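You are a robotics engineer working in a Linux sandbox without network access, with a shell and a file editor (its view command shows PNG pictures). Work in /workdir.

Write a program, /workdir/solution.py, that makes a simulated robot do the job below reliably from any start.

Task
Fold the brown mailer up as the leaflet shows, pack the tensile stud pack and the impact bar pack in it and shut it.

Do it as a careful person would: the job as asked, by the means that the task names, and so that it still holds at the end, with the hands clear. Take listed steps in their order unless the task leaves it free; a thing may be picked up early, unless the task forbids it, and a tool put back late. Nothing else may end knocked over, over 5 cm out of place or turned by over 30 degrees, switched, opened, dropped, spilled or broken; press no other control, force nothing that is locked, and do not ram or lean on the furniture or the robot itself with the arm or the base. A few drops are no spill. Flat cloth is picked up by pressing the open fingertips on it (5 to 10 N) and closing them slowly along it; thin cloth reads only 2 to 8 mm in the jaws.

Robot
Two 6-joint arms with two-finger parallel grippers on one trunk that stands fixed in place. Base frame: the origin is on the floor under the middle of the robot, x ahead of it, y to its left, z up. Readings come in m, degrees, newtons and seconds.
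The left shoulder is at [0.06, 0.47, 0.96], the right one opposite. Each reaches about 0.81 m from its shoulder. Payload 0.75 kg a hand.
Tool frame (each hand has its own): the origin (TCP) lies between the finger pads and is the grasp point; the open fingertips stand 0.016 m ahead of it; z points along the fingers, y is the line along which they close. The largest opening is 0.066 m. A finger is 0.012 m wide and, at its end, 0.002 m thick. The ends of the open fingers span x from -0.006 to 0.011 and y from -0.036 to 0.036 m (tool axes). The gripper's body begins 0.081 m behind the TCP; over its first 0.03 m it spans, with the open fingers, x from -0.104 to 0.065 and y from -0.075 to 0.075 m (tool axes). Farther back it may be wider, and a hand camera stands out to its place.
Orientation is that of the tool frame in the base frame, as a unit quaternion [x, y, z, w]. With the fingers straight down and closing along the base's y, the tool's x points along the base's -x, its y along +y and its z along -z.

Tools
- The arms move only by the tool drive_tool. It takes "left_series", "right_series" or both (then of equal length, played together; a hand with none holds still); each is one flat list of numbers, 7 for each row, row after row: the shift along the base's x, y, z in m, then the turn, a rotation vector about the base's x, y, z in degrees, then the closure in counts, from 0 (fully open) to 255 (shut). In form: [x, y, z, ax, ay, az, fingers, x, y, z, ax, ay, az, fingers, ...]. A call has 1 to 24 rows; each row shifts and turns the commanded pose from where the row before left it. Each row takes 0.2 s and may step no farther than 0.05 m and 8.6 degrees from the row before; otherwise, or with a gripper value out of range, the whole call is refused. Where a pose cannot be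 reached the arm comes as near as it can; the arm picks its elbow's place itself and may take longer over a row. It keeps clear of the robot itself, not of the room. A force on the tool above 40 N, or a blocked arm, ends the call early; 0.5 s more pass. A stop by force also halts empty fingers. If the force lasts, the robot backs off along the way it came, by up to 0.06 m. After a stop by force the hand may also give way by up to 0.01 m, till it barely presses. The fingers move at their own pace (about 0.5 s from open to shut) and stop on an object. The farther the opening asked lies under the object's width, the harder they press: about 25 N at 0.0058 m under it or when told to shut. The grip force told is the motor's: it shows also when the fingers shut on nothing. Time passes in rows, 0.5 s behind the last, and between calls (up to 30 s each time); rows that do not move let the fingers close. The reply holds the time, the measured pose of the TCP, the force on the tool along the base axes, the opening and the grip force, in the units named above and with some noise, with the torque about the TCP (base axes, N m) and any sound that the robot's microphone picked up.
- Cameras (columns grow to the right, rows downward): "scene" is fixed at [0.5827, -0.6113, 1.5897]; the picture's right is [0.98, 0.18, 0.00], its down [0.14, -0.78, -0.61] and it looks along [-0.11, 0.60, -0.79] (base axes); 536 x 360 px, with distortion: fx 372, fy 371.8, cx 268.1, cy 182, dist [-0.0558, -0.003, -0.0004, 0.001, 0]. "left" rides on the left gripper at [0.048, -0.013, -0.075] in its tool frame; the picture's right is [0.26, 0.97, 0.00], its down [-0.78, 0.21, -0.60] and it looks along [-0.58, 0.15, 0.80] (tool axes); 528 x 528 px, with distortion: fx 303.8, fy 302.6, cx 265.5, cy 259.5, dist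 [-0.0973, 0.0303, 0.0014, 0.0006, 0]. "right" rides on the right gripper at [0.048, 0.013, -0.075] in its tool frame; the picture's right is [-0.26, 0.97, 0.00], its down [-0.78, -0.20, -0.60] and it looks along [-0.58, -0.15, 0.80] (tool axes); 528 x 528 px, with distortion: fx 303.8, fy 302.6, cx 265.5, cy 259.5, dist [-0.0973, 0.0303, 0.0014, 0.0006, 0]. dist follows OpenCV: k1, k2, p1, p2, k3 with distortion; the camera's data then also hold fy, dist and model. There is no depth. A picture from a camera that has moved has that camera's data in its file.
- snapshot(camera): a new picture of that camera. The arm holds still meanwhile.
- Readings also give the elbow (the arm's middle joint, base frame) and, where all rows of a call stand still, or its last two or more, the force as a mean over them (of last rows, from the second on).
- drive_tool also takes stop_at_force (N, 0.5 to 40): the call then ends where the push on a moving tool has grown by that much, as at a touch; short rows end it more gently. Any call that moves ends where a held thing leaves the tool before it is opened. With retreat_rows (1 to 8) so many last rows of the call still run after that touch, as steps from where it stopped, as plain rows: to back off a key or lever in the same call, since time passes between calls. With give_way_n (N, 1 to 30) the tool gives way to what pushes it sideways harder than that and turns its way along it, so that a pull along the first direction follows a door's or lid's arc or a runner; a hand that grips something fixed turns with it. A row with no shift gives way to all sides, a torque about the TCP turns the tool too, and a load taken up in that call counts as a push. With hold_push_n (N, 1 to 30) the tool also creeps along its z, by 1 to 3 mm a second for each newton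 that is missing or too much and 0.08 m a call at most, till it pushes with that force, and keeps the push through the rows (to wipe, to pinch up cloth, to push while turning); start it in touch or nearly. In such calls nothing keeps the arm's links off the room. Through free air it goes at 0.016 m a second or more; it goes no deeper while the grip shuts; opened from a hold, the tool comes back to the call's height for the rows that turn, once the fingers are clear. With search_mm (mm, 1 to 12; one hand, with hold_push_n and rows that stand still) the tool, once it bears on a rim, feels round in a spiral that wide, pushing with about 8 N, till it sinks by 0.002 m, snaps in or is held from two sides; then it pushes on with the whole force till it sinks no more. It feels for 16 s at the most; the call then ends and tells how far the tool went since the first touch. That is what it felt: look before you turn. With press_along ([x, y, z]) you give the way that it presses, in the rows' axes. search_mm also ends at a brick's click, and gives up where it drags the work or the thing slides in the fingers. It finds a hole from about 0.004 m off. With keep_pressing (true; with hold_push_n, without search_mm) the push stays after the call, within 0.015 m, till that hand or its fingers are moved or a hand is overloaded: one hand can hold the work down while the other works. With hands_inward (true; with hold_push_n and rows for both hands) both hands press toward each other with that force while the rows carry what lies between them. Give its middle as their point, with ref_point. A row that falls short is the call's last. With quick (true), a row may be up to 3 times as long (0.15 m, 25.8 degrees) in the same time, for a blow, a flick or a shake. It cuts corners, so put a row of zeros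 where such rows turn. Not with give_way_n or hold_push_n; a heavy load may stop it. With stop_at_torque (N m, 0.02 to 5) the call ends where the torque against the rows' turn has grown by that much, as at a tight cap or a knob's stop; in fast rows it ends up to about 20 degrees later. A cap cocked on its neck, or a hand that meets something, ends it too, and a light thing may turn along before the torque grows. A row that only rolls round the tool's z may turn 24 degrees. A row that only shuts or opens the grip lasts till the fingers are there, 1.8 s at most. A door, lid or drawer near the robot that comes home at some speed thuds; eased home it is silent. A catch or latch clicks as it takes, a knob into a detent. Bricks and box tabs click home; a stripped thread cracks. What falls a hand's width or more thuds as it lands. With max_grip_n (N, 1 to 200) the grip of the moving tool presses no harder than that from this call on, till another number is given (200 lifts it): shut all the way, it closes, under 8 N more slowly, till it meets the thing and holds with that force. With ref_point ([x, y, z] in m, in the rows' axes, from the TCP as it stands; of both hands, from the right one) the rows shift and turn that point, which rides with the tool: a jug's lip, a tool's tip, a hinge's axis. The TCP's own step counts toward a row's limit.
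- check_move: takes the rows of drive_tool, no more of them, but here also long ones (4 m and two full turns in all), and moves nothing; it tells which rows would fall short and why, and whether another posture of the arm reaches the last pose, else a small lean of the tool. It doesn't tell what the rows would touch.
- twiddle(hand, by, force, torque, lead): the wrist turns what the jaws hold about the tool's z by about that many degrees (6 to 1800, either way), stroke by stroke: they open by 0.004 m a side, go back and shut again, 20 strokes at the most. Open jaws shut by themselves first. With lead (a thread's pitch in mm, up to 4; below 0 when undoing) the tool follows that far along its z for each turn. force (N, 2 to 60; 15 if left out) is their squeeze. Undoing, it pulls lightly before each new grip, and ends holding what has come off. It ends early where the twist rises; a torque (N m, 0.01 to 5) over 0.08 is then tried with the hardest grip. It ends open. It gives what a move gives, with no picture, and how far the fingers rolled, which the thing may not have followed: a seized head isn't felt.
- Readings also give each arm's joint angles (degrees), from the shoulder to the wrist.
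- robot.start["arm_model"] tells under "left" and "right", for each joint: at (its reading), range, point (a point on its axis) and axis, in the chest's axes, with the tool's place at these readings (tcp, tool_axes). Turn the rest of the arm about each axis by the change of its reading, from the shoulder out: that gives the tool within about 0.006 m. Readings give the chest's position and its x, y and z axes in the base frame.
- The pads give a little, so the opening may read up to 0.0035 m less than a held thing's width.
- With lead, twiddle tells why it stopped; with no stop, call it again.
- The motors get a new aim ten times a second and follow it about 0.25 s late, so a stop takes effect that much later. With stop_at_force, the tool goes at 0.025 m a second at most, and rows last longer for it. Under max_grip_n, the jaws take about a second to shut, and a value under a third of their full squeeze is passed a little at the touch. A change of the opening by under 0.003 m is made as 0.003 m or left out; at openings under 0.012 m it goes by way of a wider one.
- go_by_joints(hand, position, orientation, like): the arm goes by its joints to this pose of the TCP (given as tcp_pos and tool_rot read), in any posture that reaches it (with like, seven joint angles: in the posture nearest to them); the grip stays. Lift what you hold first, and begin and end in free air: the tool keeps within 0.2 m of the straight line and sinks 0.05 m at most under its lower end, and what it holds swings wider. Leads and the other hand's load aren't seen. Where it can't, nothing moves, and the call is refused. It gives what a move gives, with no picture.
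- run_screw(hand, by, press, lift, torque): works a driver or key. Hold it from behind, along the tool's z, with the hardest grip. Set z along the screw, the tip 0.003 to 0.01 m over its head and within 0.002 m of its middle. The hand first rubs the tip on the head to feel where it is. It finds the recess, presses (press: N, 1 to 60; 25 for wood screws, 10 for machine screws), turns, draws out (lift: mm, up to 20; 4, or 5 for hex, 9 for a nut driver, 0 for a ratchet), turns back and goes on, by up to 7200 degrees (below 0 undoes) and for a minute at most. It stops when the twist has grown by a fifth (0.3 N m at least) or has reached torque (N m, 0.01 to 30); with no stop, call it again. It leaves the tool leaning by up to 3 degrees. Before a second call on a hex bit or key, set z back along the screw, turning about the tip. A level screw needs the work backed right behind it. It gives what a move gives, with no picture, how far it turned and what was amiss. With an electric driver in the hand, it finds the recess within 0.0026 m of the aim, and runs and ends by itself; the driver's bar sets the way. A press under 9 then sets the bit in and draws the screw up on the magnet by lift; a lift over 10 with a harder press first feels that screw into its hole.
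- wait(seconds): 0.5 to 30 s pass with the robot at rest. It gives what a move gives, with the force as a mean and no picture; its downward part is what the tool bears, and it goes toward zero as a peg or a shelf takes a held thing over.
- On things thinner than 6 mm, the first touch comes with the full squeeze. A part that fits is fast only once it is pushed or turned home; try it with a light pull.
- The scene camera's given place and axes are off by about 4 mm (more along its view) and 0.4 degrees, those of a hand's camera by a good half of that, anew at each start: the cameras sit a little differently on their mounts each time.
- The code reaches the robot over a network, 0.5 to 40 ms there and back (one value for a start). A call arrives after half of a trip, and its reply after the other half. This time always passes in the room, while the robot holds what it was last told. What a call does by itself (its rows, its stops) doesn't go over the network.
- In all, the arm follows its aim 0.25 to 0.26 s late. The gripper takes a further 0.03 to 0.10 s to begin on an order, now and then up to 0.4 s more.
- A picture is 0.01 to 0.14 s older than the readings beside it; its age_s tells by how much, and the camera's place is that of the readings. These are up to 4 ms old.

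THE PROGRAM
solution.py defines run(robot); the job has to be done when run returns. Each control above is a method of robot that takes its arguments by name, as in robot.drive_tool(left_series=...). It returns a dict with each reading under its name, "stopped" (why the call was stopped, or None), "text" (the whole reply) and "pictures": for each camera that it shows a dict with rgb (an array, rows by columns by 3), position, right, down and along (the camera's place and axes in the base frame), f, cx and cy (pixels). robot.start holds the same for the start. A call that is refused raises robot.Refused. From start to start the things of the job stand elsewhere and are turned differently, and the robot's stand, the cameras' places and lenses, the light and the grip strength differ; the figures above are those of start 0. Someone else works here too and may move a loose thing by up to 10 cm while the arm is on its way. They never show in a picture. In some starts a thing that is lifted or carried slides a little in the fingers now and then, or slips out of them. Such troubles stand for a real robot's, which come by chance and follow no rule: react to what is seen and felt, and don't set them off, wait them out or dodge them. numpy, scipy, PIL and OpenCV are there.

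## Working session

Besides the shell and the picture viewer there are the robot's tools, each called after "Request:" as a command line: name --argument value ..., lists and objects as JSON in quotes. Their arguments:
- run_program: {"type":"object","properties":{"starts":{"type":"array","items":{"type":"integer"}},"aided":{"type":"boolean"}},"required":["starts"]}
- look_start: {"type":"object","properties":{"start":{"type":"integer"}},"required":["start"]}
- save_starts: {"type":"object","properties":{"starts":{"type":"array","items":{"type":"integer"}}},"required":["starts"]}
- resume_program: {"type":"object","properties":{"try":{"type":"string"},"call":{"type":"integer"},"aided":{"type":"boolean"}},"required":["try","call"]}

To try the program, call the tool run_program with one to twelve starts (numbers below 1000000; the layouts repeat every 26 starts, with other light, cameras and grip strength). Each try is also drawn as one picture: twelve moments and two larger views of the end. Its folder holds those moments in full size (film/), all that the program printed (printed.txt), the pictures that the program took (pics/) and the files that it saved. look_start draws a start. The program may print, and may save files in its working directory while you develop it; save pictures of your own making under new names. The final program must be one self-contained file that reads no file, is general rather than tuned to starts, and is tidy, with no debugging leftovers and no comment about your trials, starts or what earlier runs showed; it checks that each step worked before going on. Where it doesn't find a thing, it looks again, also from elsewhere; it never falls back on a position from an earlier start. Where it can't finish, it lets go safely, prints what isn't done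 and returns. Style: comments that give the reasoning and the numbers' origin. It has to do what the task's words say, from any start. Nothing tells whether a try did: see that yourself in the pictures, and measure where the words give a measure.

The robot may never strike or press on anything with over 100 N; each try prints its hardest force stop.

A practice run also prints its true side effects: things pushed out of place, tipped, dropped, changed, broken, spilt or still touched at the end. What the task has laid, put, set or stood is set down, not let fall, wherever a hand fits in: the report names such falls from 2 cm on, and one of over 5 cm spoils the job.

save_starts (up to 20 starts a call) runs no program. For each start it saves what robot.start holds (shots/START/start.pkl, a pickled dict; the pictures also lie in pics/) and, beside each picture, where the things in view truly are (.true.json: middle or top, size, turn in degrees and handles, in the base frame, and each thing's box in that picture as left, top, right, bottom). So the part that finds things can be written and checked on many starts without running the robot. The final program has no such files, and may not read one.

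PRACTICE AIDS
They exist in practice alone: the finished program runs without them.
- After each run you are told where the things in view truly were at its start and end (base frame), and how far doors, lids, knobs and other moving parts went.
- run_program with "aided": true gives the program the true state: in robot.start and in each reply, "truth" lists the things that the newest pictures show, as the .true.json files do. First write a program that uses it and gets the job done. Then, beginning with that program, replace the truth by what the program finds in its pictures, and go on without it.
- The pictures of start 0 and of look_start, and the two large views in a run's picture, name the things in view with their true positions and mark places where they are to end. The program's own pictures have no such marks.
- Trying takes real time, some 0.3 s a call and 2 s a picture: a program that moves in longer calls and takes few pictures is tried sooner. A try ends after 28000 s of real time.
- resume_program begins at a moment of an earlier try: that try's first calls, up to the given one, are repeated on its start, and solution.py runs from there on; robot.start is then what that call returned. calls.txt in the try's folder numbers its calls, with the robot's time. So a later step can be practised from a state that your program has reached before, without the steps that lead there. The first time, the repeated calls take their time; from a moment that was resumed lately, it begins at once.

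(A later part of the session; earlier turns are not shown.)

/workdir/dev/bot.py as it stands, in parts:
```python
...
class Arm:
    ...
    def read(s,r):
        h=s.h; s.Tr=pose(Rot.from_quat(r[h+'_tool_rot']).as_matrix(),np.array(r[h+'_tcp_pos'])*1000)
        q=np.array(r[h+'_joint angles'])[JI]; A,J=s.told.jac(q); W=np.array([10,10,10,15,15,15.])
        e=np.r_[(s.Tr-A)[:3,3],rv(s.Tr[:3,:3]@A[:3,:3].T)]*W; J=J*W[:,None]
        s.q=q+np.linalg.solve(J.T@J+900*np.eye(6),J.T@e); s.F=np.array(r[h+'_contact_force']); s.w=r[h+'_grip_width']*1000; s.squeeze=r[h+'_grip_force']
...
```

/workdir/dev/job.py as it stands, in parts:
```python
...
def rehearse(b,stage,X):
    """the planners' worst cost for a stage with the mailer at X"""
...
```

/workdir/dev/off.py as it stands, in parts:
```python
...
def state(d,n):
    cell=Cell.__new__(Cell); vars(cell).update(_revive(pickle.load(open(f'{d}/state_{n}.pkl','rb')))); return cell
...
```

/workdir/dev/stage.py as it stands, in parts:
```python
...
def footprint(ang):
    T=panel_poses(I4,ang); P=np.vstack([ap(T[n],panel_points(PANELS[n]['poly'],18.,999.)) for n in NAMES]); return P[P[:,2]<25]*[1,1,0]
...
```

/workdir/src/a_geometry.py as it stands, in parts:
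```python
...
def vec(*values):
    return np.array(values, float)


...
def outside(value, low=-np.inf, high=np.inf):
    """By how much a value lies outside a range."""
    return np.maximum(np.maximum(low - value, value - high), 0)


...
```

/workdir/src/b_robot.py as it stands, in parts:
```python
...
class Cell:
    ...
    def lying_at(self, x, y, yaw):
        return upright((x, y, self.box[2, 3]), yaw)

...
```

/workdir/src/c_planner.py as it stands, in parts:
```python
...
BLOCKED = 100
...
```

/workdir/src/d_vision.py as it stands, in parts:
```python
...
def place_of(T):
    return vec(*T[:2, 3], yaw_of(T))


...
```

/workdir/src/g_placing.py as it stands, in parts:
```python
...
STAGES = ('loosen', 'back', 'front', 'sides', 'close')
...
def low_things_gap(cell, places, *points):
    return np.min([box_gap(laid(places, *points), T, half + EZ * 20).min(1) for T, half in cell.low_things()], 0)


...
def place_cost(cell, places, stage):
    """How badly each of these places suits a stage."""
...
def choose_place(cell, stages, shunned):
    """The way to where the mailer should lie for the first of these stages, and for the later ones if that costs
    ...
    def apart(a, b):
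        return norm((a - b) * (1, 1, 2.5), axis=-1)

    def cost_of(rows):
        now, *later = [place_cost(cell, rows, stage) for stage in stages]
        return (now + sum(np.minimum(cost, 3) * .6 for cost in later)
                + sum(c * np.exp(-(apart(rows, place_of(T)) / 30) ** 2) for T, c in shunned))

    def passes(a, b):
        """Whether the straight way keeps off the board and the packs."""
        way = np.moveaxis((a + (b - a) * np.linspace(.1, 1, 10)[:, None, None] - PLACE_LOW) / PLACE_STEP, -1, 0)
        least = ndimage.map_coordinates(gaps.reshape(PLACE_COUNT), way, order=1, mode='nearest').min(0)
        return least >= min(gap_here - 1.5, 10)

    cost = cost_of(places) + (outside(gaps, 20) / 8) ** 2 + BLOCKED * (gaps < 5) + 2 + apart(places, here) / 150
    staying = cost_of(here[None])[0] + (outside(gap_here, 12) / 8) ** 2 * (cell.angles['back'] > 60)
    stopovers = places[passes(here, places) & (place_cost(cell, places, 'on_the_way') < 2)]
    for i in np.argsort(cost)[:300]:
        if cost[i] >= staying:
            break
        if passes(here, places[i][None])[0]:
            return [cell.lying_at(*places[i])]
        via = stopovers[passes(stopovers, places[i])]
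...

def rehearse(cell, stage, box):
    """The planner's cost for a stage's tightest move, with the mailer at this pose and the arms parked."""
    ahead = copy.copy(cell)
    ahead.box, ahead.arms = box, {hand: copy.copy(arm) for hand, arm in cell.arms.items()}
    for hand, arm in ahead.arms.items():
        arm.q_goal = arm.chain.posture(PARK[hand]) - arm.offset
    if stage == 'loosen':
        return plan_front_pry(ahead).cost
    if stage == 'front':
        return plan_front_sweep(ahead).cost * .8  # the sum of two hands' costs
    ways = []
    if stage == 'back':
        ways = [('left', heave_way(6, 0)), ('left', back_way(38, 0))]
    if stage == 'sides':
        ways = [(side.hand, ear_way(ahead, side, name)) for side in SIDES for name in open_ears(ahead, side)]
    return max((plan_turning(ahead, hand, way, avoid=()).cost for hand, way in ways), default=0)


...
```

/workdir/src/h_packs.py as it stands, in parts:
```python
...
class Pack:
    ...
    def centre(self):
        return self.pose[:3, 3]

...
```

```bash
cd /workdir && sed -n 330,440p src/f_folding.py; cat > /tmp/rp.py <<'E'
exec(open('/workdir/dev/off.py').read())
import time
c=state('/workdir/runs/116_start252',166)
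print(place_of(c.box), place_of(c.mat), place_of(c.board), [ (p.name,p.centre.round()) for p in c.packs])
_r=rehearse
for here in [place_of(c.box),(256,161,-67.5),(256.5,163.3,-76.3),(255.2,163.8,-77.6),(245.1,57.3,-54.6)]:
    c.box=c.lying_at(*here)
    print('HERE',np.round(here), 'cost', place_cost(c,np.array([here]),'loosen').round(1), 'rehearse', round(rehearse(c,'loosen',c.box)))
    shunned=[]
    for k in range(8):
        way=choose_place(c,STAGES,shunned); target=way[-1] if way else c.box
        cost=rehearse(c,'loosen',target)
        print('   ',[place_of(T).round() for T in way], round(cost))
        if cost<=70: break
        shunned.append((target,min(cost-50,200)/6))
E
OMP_NUM_THREADS=1 python /tmp/rp.py
```

```text
    for angle, lean, opening, under, draw in ((0, 15, 62, 9, 0), (35, 17, 60, 9, 0), (50, 20, 56, 9, 0),
                                              (65, 20, 50, 10, .2), (80, 20, 44, 11, .5), (95, 20, 36, 12.5, .6),
                                              (110, 20, 28, 14, .6), (122, 18, 20, 15, .6), (133, 15, 14, 15.5, .5)):
        angle = max(angle, start + 5)
        edge = arc(hinge - EX * max(angle - 80, 0) / 7, FRONT_HEIGHT, angle, out, SKIN)
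        force = (arc(ZERO, np.interp(angle, (30, 110), (3.6, 5.2)), max(angle, 40) + 90, out)
                 - arc(ZERO, 5 * draw, angle, out) - EX * 2 * draw)
        way.append(at(edge - arc(ZERO, under, max(90 - lean, angle), out), lean, opening, angle, force))
    return way + [at(arc(hinge - EX * 8, 44, angle, out, SKIN), 14, 14, angle, folding_force(angle, force, out, .5))
                  for angle, force in OVERFOLD]


FrontPlan = namedtuple('FrontPlan', 'cost x route holding')


def plan_at_front(cell, ways, planner, offsets, ys, extra=()):
    """The best of these ways (by their x) for the right hand, with a holder as nearly in line as there is room for.
    `ys` gives a cost for each y of the holder."""
    best = FrontPlan(np.inf, None, None, None)
    for x, waypoints in ways.items():
        route = planner(cell, 'right', waypoints, avoid=())
        if route.cost < best.cost:
            spots = [(x - offset, y, (offset / 35) ** 2 + ys[y])
                     for offset in offsets for y in ys if abs(x - offset) < 90]
            holding = plan_rigid(cell, 'left', hold_way(spots), Hand(cell, 'right').room_for(route), extra)
            best = min(best, FrontPlan(route.cost + holding.cost, x, route, holding), key=lambda plan: plan.cost)
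    return best


def plan_front_pry(cell):
    ways = {x: front_edge(x).way() for x in FRONT_PRY_XS}
    for x, way in ways.items():
        # Where the edge overhangs the mat the finger gets under it, which is surer than friction.
        if apply(inverse(cell.mat) @ cell.box, (x, -FRONT_END, 0))[1] >= -216:
            way[0].cost = way[0].cost * 8 + 25
    # A holder near the back crease has little leverage against the whole base tipping up.
    return plan_at_front(cell, ways, plan_rigid, (0, 20, 40), {10: 0, 25: .3, 40: 1.5})


def plan_front_sweep(cell):
    swept = [card_points(cell.box, cell.angles_with({'front': angle}), ('front', LEFT.front_ear))
             for angle in range(60, 151, 18)]
    ways = {x: front_way(x, cell.angles['front']) for x in (78, 55, 32)}
    return plan_at_front(cell, ways, plan_turning, (25, 42, 60, 80), {12: 0, 28: 0}, swept)


def loosen_front(cell):
    hand, plan = Hand(cell, 'right'), plan_front_pry(cell)
    need(plan.cost < BLOCKED, 'there is no room at the front wall')
    top = 51 if plate_gap(place_of(cell.box)[None], LEFT.front_ear)[0] > 5 else 36  # its ear may be under the plate
    hold_along(hand.other, plan.holding, 20)
    pushes = iter((10, 12, 14))

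    def pry_front():
        pry(hand, plan.route, front_edge(plan.x, top, next(pushes)))
        cell.angles['front'] = top * .4
        look(cell, dict(front=(0, 30, 1)), [hand.name])

    repeat_until(lambda: cell.angles['front'] > 7, pry_front, 3, 'the front wall stays flat')
    hand.other.leave()
    look(cell)


def raise_front(cell):
    hand, plan = Hand(cell, 'right'), plan_front_sweep(cell)
    need(plan.cost < 1.5 * BLOCKED, 'there is no room at the front wall')
    hold_along(hand.other, plan.holding, 22)
    route = plan.route
    hand.arrive(route[:2])
    for stations, speed in ((route[2:7], 50), (route[7:-2], 35), (route[-2:-1], 25)):
        hand.follow(stations, speed)
    overfold(hand, route[-4:], 'front', vec(plan.x - 8, -BASE_Y, 0), -EY, 44, 145, 8)
    cell.angles['front'] = 85
    hand.follow(route[-3:-9:-1], loaded=False)
    hand.leave((0, -10, 70))
    hand.other.leave()
    look(cell, {'front': (10, 104), LEFT.front_ear: (-24, 4), RIGHT.front_ear: (-24, 4)})


# ----------------------------------------------------------------------------------------------------------------------
# Leaflet, step 3: the ears
# ----------------------------------------------------------------------------------------------------------------------

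def ear_way(cell, side, name):
    """Shut fingers push an ear round to 152 degrees, 43 mm from its crease."""
    start, wall_sign = cell.angles[name], 1 if name == side.back_ear else -1

    def at(angle, gap=0., **options):
        angles, height = {name: angle}, np.interp(angle, (40, 100), (20, 26))
        point, normal = outer_face(cell.angles_with(angles), name, side.sign * (EAR_X + 43),
                                   wall_sign * (BASE_Y + height), gap)
        facing = ANY_TURN[:, :, 2] @ normal  # the fingers should point at the card, so that their tip touches it
        cost = (outside(facing, -.1) / .08) ** 2 if gap else (outside(facing, .2) / .25) ** 2 * (angle < 75)
        return Waypoint(point, normal=normal, angles=angles, force=normal * 1.4 * (not gap), cost=cost, **options)

    pushes = [at(angle, touch=(name,)) for angle in (*np.linspace(start + 12, 146, 8), 152)]
    for push in pushes[1:3]:  # a finger's flank on the ear's upper edge would jam it and turn the whole mailer
        flank = hand_gaps(push.T, 0, card_points(IDENTITY, cell.angles_with(push.angles), (name,)))[0]
        push.cost += (outside(flank, 0) / 1.3) ** 2
    return [at(start, 14 + .3 * max(-start, 0), back=back) for back in (60, 25, 0)] + pushes


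def open_ears(cell, side):
    return [name for name in side.ears if cell.angles[name] < 75]


def fold_ears(cell, side):
    hand, ears = Hand(cell, side.hand), open_ears(cell, side)
    ahead, stations = copy.copy(cell), []
    for name in ears:
        stations += Hand(ahead, side.hand).plan(ear_way(ahead, side, name), avoid=())
[244.89270477 160.30016507 -44.34966725] [285.3741708  220.79005708 -44.65263932] [545.98873033 -55.04505121  52.99807503] [('tensile stud pack', array([ 606., -229.,  747.])), ('impact bar pack', array([ 533., -198.,  747.]))]
HERE [245. 160. -44.] cost [15.] rehearse 50
    [array([255., 165., -78.]), array([245.,  45., -50.])] 43
HERE [256. 161. -68.] cost [96.8] rehearse 659
    [array([255., 165., -78.]), array([245.,  45., -50.])] 43
HERE [256. 163. -76.] cost [190.8] rehearse 678
    [array([255., 165., -78.]), array([245.,  45., -50.])] 43
HERE [255. 164. -78.] cost [214.9] rehearse 678
    [array([245.,  45., -50.])] 43
HERE [245.  57. -55.] cost [8.5] rehearse 384
    [array([255., 195., -82.]), array([245.,  45., -50.])] 43
```

```bash
cd /workdir && cat > /tmp/rp2.py <<'E'
exec(open('/workdir/dev/off.py').read())
c=state('/workdir/runs/116_start252',166)
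outline=footprint(c.angles)
a=vec(245.1,57.3,-54.6); b=vec(245,45,-50)
print([round(float(low_things_gap(c,(a+(b-a)*s)[None],*outline)[0]),1) for s in np.linspace(0,1,11)])
for yaw in (-58,-54,-50,-46,-42,-38):
  for x in (235,245,255):
    rows=np.array([(x,y,yaw) for y in range(25,176,10)],float)
    print(yaw,x,'gap ',' '.join(f'{v:5.0f}' for v in low_things_gap(c,rows,*outline)))
    print('        cost',' '.join(f'{v:5.1f}' for v in place_cost(c,rows,'loosen')))
print('back')
for yaw in (-54,-50,-46,-42):
  for x in (235,245,255):
    rows=np.array([(x,y,yaw) for y in range(25,176,10)],float)
    print(yaw,x,'cost',' '.join(f'{v:5.1f}' for v in place_cost(c,rows,'back')))
E
OMP_NUM_THREADS=1 python /tmp/rp2.py; grep -n "look\|=====\|FAILED\|MARK" runs/116_start226/log.txt | sed -n 1,60p | cut -c1-200
```

```text
[11.9, 12.5, 13.1, 13.7, 14.3, 15.0, 15.7, 15.0, 14.3, 13.7, 13.0]
-58 235 gap     -9    -3     3     9    15    21    27    22    21    24    29    36    42    48    54    60
        cost  42.5  42.2  42.1  42.1  42.1  42.1  42.1  42.3  45.2  49.9  49.9  56.0  64.7  76.1  91.2 102.0
-58 245 gap    -17   -11    -5     1     7    13    18    13    11    15    22    28    34    40    46    52
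        cost  20.1  20.0  20.0  20.0  20.0  20.0  20.1  23.0  28.0  28.0  28.0  32.3  40.6  52.6  60.3  68.7
-58 255 gap    -19   -19   -13    -7    -1     8     9     7     1     8    14    20    26    32    38    44
        cost   6.1   6.1   6.1   6.1   6.1   6.2   9.1  14.1  14.1  14.1  14.1  18.5  27.4  32.0  37.4  43.4
-54 235 gap      2     8    14    20    23    18    12    11    16    22    28    34    40    46    52    58
        cost  22.4  22.1  22.0  22.0  22.0  22.0  22.0  22.0  22.7  27.2  29.8  31.8  38.1  51.7  59.6  68.0
-54 245 gap     -6     0     6    12    16     9     5     2     8    14    20    26    32    38    44    50
        cost   7.2   7.1   7.1   7.1   7.1   7.1   7.1   7.8  12.2  15.1  15.1  16.3  26.7  31.6  36.9  42.9
-54 255 gap    -14    -8    -2     6     6     2    -1    -6     0     6    12    18    24    30    36    42
        cost   0.4   0.4   0.4   0.4   0.4   0.4   1.1   5.4   8.4   8.4   8.5  15.3  17.2  19.3  22.2  25.7
-50 235 gap     14    20    20    15     9     3     4    10    16    22    28    34    40    46    52    58
        cost   9.7   9.5   9.4   9.4   9.4   9.4   9.4   9.4   9.4  10.6  15.8  15.9  22.2  31.1  36.3  42.2
-50 245 gap      6    12    13     8     1    -3    -4     2     8    14    20    26    32    38    44    50
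        cost   0.8   0.7   0.7   0.7   0.7   0.7   0.7   0.7   1.9   7.0   8.6  11.1  17.0  19.1  21.8  25.3
-50 255 gap     -2     5     6    -1    -5    -9   -12    -6    -0     6    12    18    24    30    36    42
        cost   0.0   0.0   0.0   0.0   0.0   0.0   0.0   1.2   6.3   8.0  10.4  15.0  15.0  15.0  15.4  16.5
-46 235 gap     21    13     8     1    -5    -1     5    11    17    23    29    35    41    47    53    59
        cost   5.7   5.4   5.3   5.3   5.3   5.3   5.3   5.3   5.3   5.3   6.7   9.5  16.8  18.8  21.5  24.9
-46 245 gap     12     7     1    -6   -11    -9    -3     3     9    15    21    27    33    39    45    51
        cost   1.2   1.1   1.1   1.1   1.1   1.1   1.1   1.1   1.1   2.4   8.3  15.0  15.0  15.0  15.3  16.3
-46 255 gap      6     1    -7   -12   -17   -17   -11    -5     1     7    13    19    25    31    37    43
        cost   0.0   0.0   0.0   0.0   0.0   0.0   0.0   0.0   1.3   7.1  15.0  15.0  15.0  15.0  15.0  15.0
-42 235 gap      7     1    -5   -11    -5     1     7    13    19    25    31    37    43    49    55    61
        cost   8.0   8.0   8.0   8.0   8.0   8.0   8.0   8.0   8.0   8.0   8.0  14.7  15.0  15.0  15.2  16.2
-42 245 gap      1    -5   -11   -19   -13    -7    -1     5    11    17    23    29    35    41    47    53
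        cost   3.9   3.8   3.8   3.8   3.8   3.8   3.8   3.8   3.8   3.9  11.3  15.0  15.0  15.0  15.0  15.0
-42 255 gap     -5   -11   -19   -19   -19   -15    -9    -3     3     9    15    21    27    33    39    45
        cost   0.9   0.9   0.9   0.9   0.9   0.9   0.9   0.9   0.9   5.8  13.6  15.0  15.0  15.0  15.0  15.0
-38 235 gap     -5   -12   -14    -8    -2     4    10    16    22    28    34    40    46    52    58    64
        cost   8.0   8.0   8.0   8.0   8.0   8.0   8.0   8.0   8.0   8.0  12.8  15.0  15.0  15.0  15.0  15.0
-38 245 gap    -11   -18   -19   -16   -10    -4     2     8    14    20    26    32    38    44    50    56
        cost   8.0   7.9   7.9   7.9   7.9   7.9   7.9   7.9   7.9   8.8  14.9  15.0  15.0  15.0  15.0  15.0
-38 255 gap    -17   -19   -19   -19   -18   -12    -6     0     6    12    18    24    30    36    42    48
        cost   3.3   3.3   3.3   3.3   3.3   3.3   3.3   3.3   3.9  10.3  10.6  14.2  15.0  15.0  15.0  15.0
back
-54 235 cost   0.6   0.4   0.3   0.3   0.3   0.3   0.3   0.3   1.0   5.4  13.9  26.4  43.0  63.6  88.3 117.0
-54 245 cost   0.1   0.0   0.0   0.0   0.0   0.0   0.0   0.7   5.1  13.5  26.0  42.5  63.1  87.7 116.4 149.1
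-54 255 cost   0.0   0.0   0.0   0.0   0.0   0.0   0.7   5.0  13.4  25.8  42.3  62.8  87.4 116.0 148.7 185.4
-50 235 cost   1.9   1.6   1.5   1.5   1.5   1.5   1.5   1.5   1.5   2.8   8.0  17.2  30.5  47.9  69.3  94.8
-50 245 cost   0.1   0.0   0.0   0.0   0.0   0.0   0.0   0.0   1.2   6.4  15.6  28.9  46.2  67.5  92.9 122.4
-50 255 cost   0.0   0.0   0.0   0.0   0.0   0.0   0.0   1.2   6.3  15.5  28.7  45.9  67.2  92.6 122.0 155.4
-46 235 cost   4.8   4.6   4.5   4.5   4.5   4.5   4.5   4.5   4.5   4.5   5.9  11.2  20.6  34.0  51.5  73.0
-46 245 cost   1.2   1.1   1.1   1.1   1.1   1.1   1.1   1.1   1.1   2.4   7.7  17.1  30.5  47.9  69.4  94.9
-46 255 cost   0.0   0.0   0.0   0.0   0.0   0.0   0.0   0.0   1.3   6.5  15.8  29.2  46.5  68.0  93.5 123.0
-42 235 cost   9.3   9.1   9.0   9.0   9.0   9.0   9.0   9.0   9.0   9.0   9.0  10.0  14.8  23.7  36.6  53.6
-42 245 cost   3.9   3.8   3.8   3.8   3.8   3.8   3.8   3.8   3.8   3.8   4.8   9.6  18.4  31.3  48.2  69.2
-42 255 cost   0.9   0.9   0.9   0.9   0.9   0.9   0.9   0.9   0.9   1.8   6.6  15.4  28.2  45.1  66.0  91.0
36:80 travel:1048<go_to_lookout:1471<look:1514 l [-17.5 147.2 280.9] e[1.4 1.2 2.1] F[0.5 0.3 0.2] w66
37:81 travel:1048<go_to_lookout:1471<look:1514 r [188.8 -90.2 190.2] e[-0.1  0.   0.7] F[-0.5  1.5 -1.5] w66
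40:  look 85 box [245.4 159.8 -44.6] 
41:MARK make room call 85 t 159
42:===== make room call 85 t 159
53:98 travel:1048<go_to_lookout:1471<look:1514 l [-19.  146.9 279.4] e[-0.1  1.   0.6] F[ 1.2 -0.6 -1.7] w66
54:99 travel:1048<go_to_lookout:1471<look:1514 r [184.4 -69.6 206. ] e[-0.4  0.6 -1. ] F[ 0.2 -0.2  0.6] w66
57:  look 103 box [245.7 160.6 -44.3] 
59:MARK bring the impact bar pack within reach call 103 t 186
60:===== bring the impact bar pack within reach call 103 t 186
91:MARK bring the tensile stud pack within reach call 135 t 234
92:===== bring the tensile stud pack within reach call 135 t 234
123:MARK loosen the front wall call 167 t 271
139:184 travel:1048<go_to_lookout:1471<look:1514 l [-113.7  142.7  253.4] e[ 1.1  1.3 -0. ] F[-0.5 -0.2  1.3] w66
140:185 travel:1048<go_to_lookout:1471<look:1514 r [215.5  -7.7 165.4] e[-15.   -4.7  -7.2] F[-2.5 14.9 15.4] w66
141:186 travel:1048<go_to_lookout:1471<look:1514 r [231.1  -2.  173.4] e[0.7 1.  0.9] F[ 0.7 -1.3  2.1] w66
144:  look 190 box [255.4 126.5 -60.6] 
159:206 travel:1048<go_to_lookout:1471<look:1514 l [-113.5  140.9  253.6] e[ 1.2 -0.5  0.2] F[-0.3  0.4 -0.1] w66
160:207 travel:1048<go_to_lookout:1471<look:1514 r [226.1  -1.2 174.5] e[-4.4  1.9  2. ] F[-3.9  8.  -3.4] w66
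161:208 travel:1048<go_to_lookout:1471<look:1514 r [228.8  -0.7 175.2] e[-1.6  2.3  2.7] F[-2.2  3.6 -3.5] w66
164:  look 212 box [254.4 124.1 -64.8] 
184:233 travel:1048<go_to_lookout:1471<look:1514 l [-105.5  196.2  219.9] e[0.1 0.2 0.4] F[-0.5 -0.2  0.3] w66
185:234 travel:1048<go_to_lookout:1471<look:1514 r [164.7 -28.9 242.6] e[-0.6  0.1  1.3] F[-0.6  3.2 -0.9] w66
188:  look 238 box [246.3  45.  -53.1] 
200:251 travel:1048<go_to_lookout:1471<look:1514 l [-105.2  196.3  219.3] e[ 0.4  0.2 -0.1] F[-0.6 -0.1  0.5] w66
201:252 travel:1048<go_to_lookout:1471<look:1514 r [164.4 -28.2 243.7] e[-1.   0.7  2.4] F[-0.6  2.9 -2. ] w66
204:  look 256 box [246.9  36.3 -51.3] 
221:274 travel:1048<go_to_lookout:1471<look:1514 l [-114.   141.   253.2] e[ 0.8 -0.4 -0.2] F[-0.1  0.4  0.2] w66
222:275 travel:1048<go_to_lookout:1471<look:1514 r [230.3  -2.6 173.7] e[-0.1  0.4  1.1] F[-1.9  2.9 -0.2] w66
225:  look 279 box [254.7 134.9 -65. ] 
226:===== loosen the front wall call 279 t 466
227:FAILED 279 there is no room at the front wall ['action:3612', 'loosen_front:2097', 'need:41']
232:284 travel:1048<go_to_lookout:1471<look:1514 l [-112.7  143.3  253.5] e[ 0.1 -0.1  0.1] F[ 0.3  0.  -1.3] w66
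233:285 travel:1048<go_to_lookout:1471<look:1514 r [242.2  26.4 154.3] e[ 0.7 -0.2 -1. ] F[-0.4  0.1 -1.1] w66
236:  look 289 box [254.8 135.4 -65. ] 
255:309 travel:1048<go_to_lookout:1471<look:1514 l [-106.   195.   219.3] e[-0.4 -1.  -0.2] F[0.8 0.8 0.2] w66
256:310 travel:1048<go_to_lookout:1471<look:1514 r [164.5 -27.4 243. ] e[-0.8  1.5  1.7] F[-0.5  2.7 -1.4] w66
259:  look 314 box [245.5  45.6 -52.2] 
278:334 travel:1048<go_to_lookout:1471<look:1514 l [-106.1  149.7  252.4] e[ 0.2  0.6 -1. ] F[-1.3 -0.7  1.8] w66
279:335 travel:1048<go_to_lookout:1471<look:1514 r [225.5 -20.4 171.7] e[-2.5 -1.3 -0.8] F[-2.   5.7 -0.5] w66
280:336 travel:1048<go_to_lookout:1471<look:1514 r [228.9 -20.3 173. ] e[ 1.  -1.2  0.5] F[-0.9  1.2 -0.3] w66
283:  look 340 box [256.6 109.6 -61. ] 
297:355 travel:1048<go_to_lookout:1471<look:1514 l [-68.3 184.3 243.4] e[-0.1 -0.7 -1.7] F[-0.9  0.4  2.6] w66
298:356 travel:1048<go_to_lookout:1471<look:1514 r [191.7 -84.9 190.5] e[0.  0.7 1. ] F[ 0.1 -1.4 -0.5] w66
301:  look 360 box [248.4 117.1 -50.1] 
313:373 travel:1048<go_to_lookout:1471<look:1514 l [-67.9 185.  244.6] e[ 0.3 -0.  -0.5] F[0.2 0.7 2.4] w66
314:374 travel:1048<go_to_lookout:1471<look:1514 r [183.8 -62.6 208.3] e[-3.3  3.   1.3] F[-0.8  6.9  0.3] w66
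315:375 travel:1048<go_to_lookout:1471<look:1514 r [186.5 -64.2 208.3] e[-0.6  1.5  1.3] F[-0.6  2.  -3.3] w66
318:  look 379 box [247.2 116.6 -48. ] 
331:393 travel:1048<go_to_lookout:1471<look:1514 l [-69.1 184.9 245.2] e[-0.8 -0.1  0. ] F[ 1.4  0.4 -0.6] w66
332:394 travel:1048<go_to_lookout:1471<look:1514 r [186.9 -64.6 206.7] e[-0.2  1.  -0.3] F[-0.1  0.6  0.2] w66
335:  look 398 box [246.  116.  -47.1] 
336:===== loosen the front wall call 398 t 660
354:417 travel:1048<go_to_lookout:1471<look:1514 r [ 218.6 -102.5  125.1] e[-0.2  0.3  1.2] F[-0.2 -0.1 -1.5] w66
357:  look 420 box [247.1 116.2 -47.2] front=10
359:422 travel:1048<go_to_lookout:1471<look:1514 l [-43.2 149.6 274.1] e[-0.7 -0.   0.2] F[ 1.4 -0.1 -1. ] w66
360:423 travel:1048<go_to_lookout:1471<look:1514 r [ 219.8 -102.5  121.9] e[ 0.8  0.  -2. ] F[-0.6 -0.2 -0.7] w66
363:  look 427 box [246.8 116.  -47.1] front=10
365:MARK raise the back wall call 427 t 708
380:443 travel:1048<go_to_lookout:1471<look:1514 l [-110.3  139.6  255.7] e[-0.1 -0.4 -0.8] F[-0.1  0.7  2. ] w66
```

```bash
cd /workdir && python - <<'E'
p='src/g_placing.py'; s=open(p).read()
a=s.index("    cost = cost_of(places) + (outside(gaps, 20)"); b=s.index("def rehearse")
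new='''    def effort(*way):
        return sum(2 + apart(a, b) / 150 for a, b in zip(way, way[1:]))

    cost = cost_of(places) + (outside(gaps, 20) / 8) ** 2 + BLOCKED * (gaps < 5)
    best, least_cost = [], cost_of(here[None])[0] + (outside(gap_here, 12) / 8) ** 2 * (cell.angles['back'] > 60)
    stopovers = places[passes(here, places) & (place_cost(cell, places, 'on_the_way') < 2)]
    for i in np.argsort(cost + effort(here, places))[:300]:
        way = [places[i]]
        if cost[i] + effort(here, *way) >= least_cost:
            break
        # The grid is too coarse to judge a way under 25 mm, and a move isn't exact enough to make one under 10 mm.
        if apart(here, places[i]) > 25 and not passes(here, places[i][None])[0]:
            via = stopovers[passes(stopovers, places[i])]
            if not len(via):
                continue
            stopover = via[effort(here, via, places[i]).argmin()]
            way = [stopover] * int(apart(here, stopover) > 10) + way
        if cost[i] + effort(here, *way) < least_cost:
            best, least_cost = way, cost[i] + effort(here, *way)
    return [cell.lying_at(*place) for place in best]


'''
open(p,'w').write(s[:a]+new+s[b:])
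E
OMP_NUM_THREADS=1 python /tmp/rp.py
```

```text
[244.89270477 160.30016507 -44.34966725] [285.3741708  220.79005708 -44.65263932] [545.98873033 -55.04505121  52.99807503] [('tensile stud pack', array([ 606., -229.,  747.])), ('impact bar pack', array([ 533., -198.,  747.]))]
HERE [245. 160. -44.] cost [15.] rehearse 50
    [array([245., 115., -46.])] 22
HERE [256. 161. -68.] cost [96.8] rehearse 659
    [array([255., 165., -78.]), array([245.,  45., -50.])] 43
HERE [256. 163. -76.] cost [190.8] rehearse 678
    [array([245.,  45., -50.])] 43
HERE [255. 164. -78.] cost [214.9] rehearse 678
    [array([245.,  45., -50.])] 43
HERE [245.  57. -55.] cost [8.5] rehearse 384
    [array([245.,  45., -50.])] 43
```

```bash
cd /workdir && sed -n 1,330p src/h_packs.py
```

```text
# ----------------------------------------------------------------------------------------------------------------------
# The packs. They lie on the board at the edge of the right arm's reach, so a pack may first have to be nudged, or
# be set aside and taken anew.
# ----------------------------------------------------------------------------------------------------------------------

PADS = vec(4.5, 0, 11)  # the point of the tool that goes to a pack's middle
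LEANS = np.arange(-50, 51, 5)  # of the hand along a pack
STOW = pose(DOWN, (280, -520, 1020))  # out of the scene camera's view of the bench
# The height of a pack's middle above the blank's mid-plane, by what it lies on.
ON_BOARD, IN_BOX, ON_MAT, ON_BENCH = 15.1, 9.9, 7.1, 5.1


class Pack:
    """A pack's size, the size of its label and the tint of its top, and the place that it gets in the box frame."""

    def __init__(self, name, size, label_size, tint, place):
        self.name, self.size, self.label_size, self.tint, self.place = name, size, label_size, tint, place
        self.width, self.pose = size[1], IDENTITY
        lattice = np.meshgrid(*[np.linspace(-d / 2, d / 2, int(d / 9) + 2) for d in size])
        self.points = np.stack(lattice, -1).reshape(-1, 3)
        self.seen = self.handy = self.packed = self.doubted = False  # once it is packed, `place` is where it lies
        self.moves = self.pushes = 0

    def at(self, T):
        moved = copy.copy(self)
        moved.pose = T
        return moved

    @property
    def centre(self):
        return self.pose[:3, 3]

    @property
    def cloud(self):
        return apply(self.pose, self.points)

    @property
    def solid(self):
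        return Solid(self.pose, self.size / 2)

    def label(self):
        return Label(self.pose.copy(), self.label_size, self.tint)

    def by_near_end(self):
        """The pack as if its middle lay where it can be grasped nearest to the robot."""
        towards = np.sign(self.pose[:3, 0] @ (SHOULDER['right'] - self.centre))
        return self.at(self.pose @ shift(EX * towards * min(self.size[0] / 2 - 16, 20)))


def the_packs():
    """The long pack goes along the back wall and the short one across in front of it. Both keep off the side walls,
    where the wings come down, and off the front wall, where the tuck flap does."""
    return [Pack('tensile stud pack', vec(110, 42, 17), vec(98.5, 30.7), (.65, -1, .35), upright((0, -5, 10), 0)),
            Pack('impact bar pack', vec(62, 48, 17), vec(55.8, 35.3), (.35, .65, -1), upright((30, -19, 10), 90))]


def other_pack(cell, pack):
    return next(other for other in cell.packs if other.name != pack.name)


def lies_within(T, half_size, points):
    return (abs(apply(inverse(T), points)[..., :2]) < half_size[:2]).all(-1)


def level_gap(points, T, half_size):
    """Distances from a cuboid as seen from above."""
    return box_gap(points, T, half_size + EZ * 99)


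def rest_height(cell, points):
    grounds = (cell.board, BOARD_SIZE / 2), (cell.box, (92, 60)), (cell.mat, MAT_SIZE / 2)
    return cell.box[2, 3] + np.select([lies_within(*ground, points) for ground in grounds], (ON_BOARD, IN_BOX, ON_MAT),
                                      ON_BENCH)


def view_pack(cell, pack, earlier):
    """A near, steep view of a pack, from another side than the earlier ones."""
    arm = cell.arms['right']
    T, q, cost = view_poses(cell, 'right', pack.centre, (200, 250, 300), 90)
    rays = (T @ arm.camera_mount)[:, :3, 3] - pack.centre
    far = norm(rays, axis=1)
    cost = cost + far / 40 + (norm(rays[:, :2], axis=1) / rays[:, 2]) ** 2 * 3 + abs(q - arm.q_goal).max(1) / 50
    for camera in earlier:
        cost = cost + outside(norm(rays / far[:, None] - unit(camera.eye - pack.centre), axis=1), .4) * 25
    Hand(cell, 'right').travel(T[cost.argmin()], OPEN)
    cell.wait(STILL)
    return cell.snapshot('right')


def whereabouts(cell, pack):
    """Where to look for a pack that isn't where it was last seen: first where the scene camera suggests."""
    Hand(cell, 'right').travel(STOW)
    label, places = pack.label(), grid((230, 760, 5), (-420, 300, 5), (0, 180, 8))
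    label.pose[2, 3] = cell.box[2, 3] + 12
    x, y, _ = apply(inverse(cell.mat), places * LEVEL).T
    search(label, cell.snapshot('scene'), places[(x < BENCH_END - 40) & (y < 150)], 3, 24)
    yield label.pose
    for share in (0, .5, 1):
        yield between(cell.board, cell.box, share)


def see_pack(cell, pack):
    """Finds a pack by its label. Glare hides the label in some views, so it takes others until one is convincing."""
    cameras, found, elsewhere = [], False, whereabouts(cell, pack)
    for k in range(7):
        if k > 1 and not found:
            pack.pose, pack.seen, cameras = next(elsewhere, cell.board), False, []
        pack.pose = upright((*pack.centre[:2], rest_height(cell, pack.centre)), yaw_of(pack.pose))
        camera = view_pack(cell, pack, cameras)
        cameras.append(camera)
        check_board(cell, camera)
        label = pack.label()
        if not pack.seen or search(label, camera, places_near(label.pose, 36, 3, 36, 4), 2.5, 32) < .5:
            search(label, camera, places_near(pack.pose, 130, 4, 88, 5), 2.5, 24)
        label.pose[2, 3] = rest_height(cell, label.pose[:3, 3])
        score = search(label, camera, places_near(label.pose, 12, 1.5, 6, 2), 2.5, 32)
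        share = fit(label, [camera], (5, 5, .5, .3, .3, 4), (5, 3, 2, 2))
        found = score > .3 and share > .42
        if found:
            off_centre = norm(label.pose[:2, 3] - pack.centre[:2])
            pack.pose, pack.seen = upright(label.pose[:3, 3], yaw_of(label.pose)), True
            if off_centre < 70 and share > .7 - .1 * k:
                return
    raise Setback(f'the {pack.name} was not found')


def see_at_hand(cell, pack):
    """Corrects the pose of a pack that is before or between the fingers; tells whether it was seen there."""
    label = pack.label()
    seen = fit(label, [cell.snapshot('right')], (4, 4, 1.5, 3, 3, 3), (25, 16, 10, 6, 3, 2)) > .45
    if seen:
        pack.pose = label.pose
    return seen


def finger_room(pack, solids):
    """The least room beside the middle of a pack's long sides."""
    points = apply(pack.pose, [(x, side * pack.width / 2, 0) for x in (-12, 0, 12) for side in (1, -1)])
    return min([99] + [level_gap(points, *solid).min() for solid in solids])


def board_beside(cell, centre):
    """The board is in the fingers' way only at a pack that lies lower than its top."""
    return [] if lies_within(cell.board, BOARD_SIZE / 2, centre) else cell.low_things()[:1]


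def grasp_turn(lean, tilt, flip):
    return rot(EX * tilt) @ rot(EY * lean) @ frame(-EZ, EY * flip)


SWUNG = (0, .25, .5, .75, 1, 1)  # how much of its turn a carried pack has made at each point of its path


def brushing_cost(cell, pack, path, swing):
    """How near the carried pack itself comes to the card."""
    card = card_points(cell.box, cell.angles)
    stations = [upright(point, yaw_of(pack.pose) + swing * share) for point, share in zip(path, SWUNG)]
    gap = min(box_gap(card, between(A, B, share), pack.size / 2).min(initial=99)
              for A, B in zip(stations, stations[1:]) for share in np.linspace(0, 1, 5))
    return penalty(dict(pack=gap - 4))


def carry_way(cell, pack, goal, path, gape):
    """Takes a pack across its width, carries it level along the path and sets it on the goal; in the base frame."""
    swing = wrap(yaw_of(goal) - yaw_of(pack.pose), 180)
    choices = vec(*[(lean, tilt, flip, swing + half_turn) for lean in LEANS for tilt in (-8, -4, 0, 4, 8)
                    for flip in (1, -1) for half_turn in (-180, 0, 180) if abs(swing + half_turn) < 200])
    leans, tilts, _, swings = choices.T
    lying = rot(EZ * yaw_of(pack.pose))
    taking = np.array([lying @ grasp_turn(lean, tilt, flip) for lean, tilt, flip, _ in choices])
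    holding = np.array([lying @ grasp_turn(lean, 0, flip) for lean, _, flip, _ in choices])  # the pads right the pack
    setting = spin(EZ, swings) @ holding

    def at(point, turns, opening=pack.width, beside=(), **options):
        return Waypoint(point, turns, opening, PADS, things=[*cell.tall_things(), *beside], world=True, **options)

    grasp, place = pack.centre + np.outer(abs(tilts) / 8, EZ * 1.5) - EZ * .5, goal[:3, 3] - EZ * .5
    brushing = {swing: brushing_cost(cell, pack, path, swing) for swing in set(swings)}
    cost = (leans / 25) ** 2 + (tilts / 4) ** 2 + (swings / 150) ** 2 + [brushing[swing] for swing in swings]
    way = [at(grasp, taking, OPEN, back=75), at(grasp, taking, OPEN, back=30),
           at(grasp, taking, gape, board_beside(cell, pack.centre), cost=cost),
           at(grasp + EZ * min(25, path[0][2] - pack.centre[2]), taking)]
    way += [at(point, spin(EZ, swings * share) @ holding) for point, share in zip(path, SWUNG)]
    return way + [at(place + EZ * 8, setting), at(place, setting, pack.width + 7),
                  at(place + EZ * 24, setting, pack.width + 7)]


def plan_carry(cell, pack, goal, path, others):
    loose = [other.solid for other in others if not other.packed]
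    gape = OPEN if finger_room(pack, loose + board_beside(cell, pack.centre)) > 25 else pack.width + 10
    route = plan_rigid(cell, 'right', carry_way(cell, pack, goal, path, gape), None, [one.cloud for one in others])
    route.cost += 2 * BLOCKED * (finger_room(pack, loose) < 10)
    return route


def carrying_path(pack, via, goal):
    return np.vstack([np.linspace(pack.centre, via, 6)[1:], goal[:3, 3]]) * LEVEL


def plan_packing(cell, pack, others):
    """A pack may slip out, so it is carried over the bench as far as can be, and low until it is near the walls."""
    goal, options = cell.box @ pack.place, []
    for via in ((190, -20), (190, 30), (150, 20), (110, 10)):
        path = carrying_path(pack, apply(cell.box, (*via, 0)), goal) + EZ * cell.box[2, 3]
        near = level_gap(path, cell.box, vec(BASE_X, BASE_Y, 0))
        path[:, 2] += np.interp(np.minimum(near, np.r_[near[1:], 0] + 35), (70, 150), (85, 45))
        options.append((outside(apply(inverse(cell.mat), path)[:, 1], BENCH_EDGE + 30).mean(), path))
    best = np.inf, None
    for risk, path in sorted(options, key=lambda option: option[0]):
        if best[0] < risk + 40:
            break
        route = plan_carry(cell, pack, goal, path, others)
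        best = min(best, (route.cost + risk, route), key=lambda option: option[0])
        if route.cost > 3 * BLOCKED:  # no other path will mend that
            break
    return best[1]


def carry(cell, pack, route):
    """Checks the pack before the grasp, after the lift and before it is set down, as it may slide in the fingers."""
    hand, arm, planned = Hand(cell, 'right'), cell.arms['right'], pack.pose
    hand.arrive(route[:2])
    if not see_at_hand(cell, pack) and not pack.doubted:  # if it fails anew after another look, it is only glare
        pack.doubted = True
        raise Setback(f'the {pack.name} is not where it was seen')
    off = shift((pack.pose - planned)[:3, 3] * LEVEL)
    pack.pose, pack.doubted = off @ planned, False
    need(distance(off, IDENTITY) < 10, f'the {pack.name} has moved')
    if route[2].opening < OPEN:
        hand.grip(route[2].opening, 2)
    hand.move(off @ route[2].pose, speed=80, free=True)
    hand.settle()
    need(distance(arm.pose, arm.goal) < 7, f'the fingers do not get round the {pack.name}')

    def held():
        return abs(arm.opening - pack.width) < 5

    def seat_now():
        pack.pose = arm.pose @ seat
        need(held(), f'the {pack.name} has slipped out')
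        see_at_hand(cell, pack)
        return inverse(arm.pose) @ pack.pose

    hand.pinch(16)
    need(held(), f'the {pack.name} is not in the fingers')
    across = arm.pose[:3, 1] * LEVEL  # the jaws have centred it
    seat = inverse(arm.pose) @ shift(across * (across @ (arm.pose - pack.pose)[:3, 3])) @ pack.pose
    cell.carrying = True
    try:
        hand.move(off @ route[3].pose, speed=60, free=True)
        seat = seat_now()
        hand.move(*[station.pose for station in route[4:10]], speed=120, free=True)
        hand.settle()
        seat = seat_now()
        if len(cell.latched) == 2:
            glance(cell, 'left')
        along = pack.pose[:3, 0] * LEVEL
        slid = (route[11].pose @ (seat - inverse(route[2].pose) @ planned))[:3, 3] @ along
        amend = shift(-along * np.clip(slid, -12, 12))
        hand.move(amend @ route[9].pose, amend @ route[10].pose, speed=70)
        need(arm.miss < 13, f'the {pack.name} is caught on its way down')
        arm.learn()
        hand.move(amend @ route[11].pose, speed=20, hold=1)
    except Setback:
        hand.grip(0, 2)
        if held():  # it goes back to where it came from
            k = 3 + np.argmin([distance(station.pose, arm.pose) for station in route[3:10]])
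            hand.move(*[station.pose for station in route[k:3:-1]], off @ route[3].pose, off @ route[2].pose, speed=60)
        raise
    finally:
        cell.carrying = False
        pack.pose = upright(apply(arm.pose, seat[:3, 3]), yaw_of(arm.pose @ seat))
    hand.release(pack.width + 7)
    hand.move(amend @ route[12].pose, speed=40, free=True)
    hand.move(hand.pose_at(hand.aim + EZ * 70), free=True)
    pack.moves += 1


def overhang(turns, normal, depth):
    """How far shut fingers, their lowest corner `depth` under an edge, reach towards it from their tip at the edge's
    height; and the height of that corner above the tip."""
    corners, edges = turns @ TIP_CORNERS.T, turns @ FINGER_EDGES.T
    lowest = corners[:, 2].min(1)
    rise = (lowest + depth)[:, None] - corners[:, 2]
    reach = -normal @ corners - np.minimum(0, (normal @ edges) * rise / np.maximum(edges[:, 2], .15))
    return np.where(rise > 0, reach, -99).max(1), lowest


def push_way(cell, point, normal, motion, deepest, down):
    """Shut fingers push a thing at a point of its upper edge through a motion (a pose for each share of it). They reach
    up to `deepest` under that edge, and bear down with `down` newtons so that they don't ride up over it."""
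    turns = turns_within(62)

    def at(share, gap=0, up=0):
        X = motion(share)
        facing = X[:3, :3] @ normal
        depth = np.interp(turns[:, :, 2] @ facing, (.4, .8), (deepest, 5))
        reach, lowest = overhang(turns, facing, depth)
        return Waypoint(apply(X, point) + np.outer(reach + gap, facing) + np.outer(up - depth - lowest, EZ), turns,
                        things=cell.tall_things(), cost=(1 + turns[:, 2, 2]) * 3, world=True,
                        force=-(down * EZ * (up == 0) + 1.5 * facing * (gap == 0)) @ cell.box[:3, :3])

    return [at(0, 1, 55), at(0, 4, 16), at(0, 4), *map(at, (0, .25, .5, .75, 1)), at(1, 3, 16), at(1, 1, 55)]


def push_along(cell, route):
    hand = Hand(cell, 'right')
    hand.arrive(route[:2])
    for stations, speed in ((route[2:4], 20), (route[4:-2], 30), (route[-2:], 60)):
        hand.follow(stations, speed)


class Nudge:
    """A push on one side of a pack near a corner. By the friction under it, the pack turns about a point beyond its
    middle: by `angle`, or less where that would take it farther than `far`."""

    def __init__(self, pack, axis, side, end, angle, far):
        self.normal, along = pack.pose[:3, axis] * side, pack.pose[:3, 1 - axis] * end
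        lever = pack.size[1 - axis] / 2 - 11
        radius = norm(pack.size[:2] / 2) ** 2 / lever
        self.point = pack.centre + along * lever + self.normal * pack.size[axis] / 2 + EZ * pack.size[2] / 2
        self.centre, self.angle = pack.centre - along * radius, min(angle, np.degrees(far / radius))
        self.turn, self.effort = np.cross(self.normal, along) * self.angle, angle / 4

    def motion(self, share=1.):
        return about(self.centre, self.turn * share)

    def way(self, cell):
        return push_way(cell, self.point, self.normal, self.motion, 10, 2)
```

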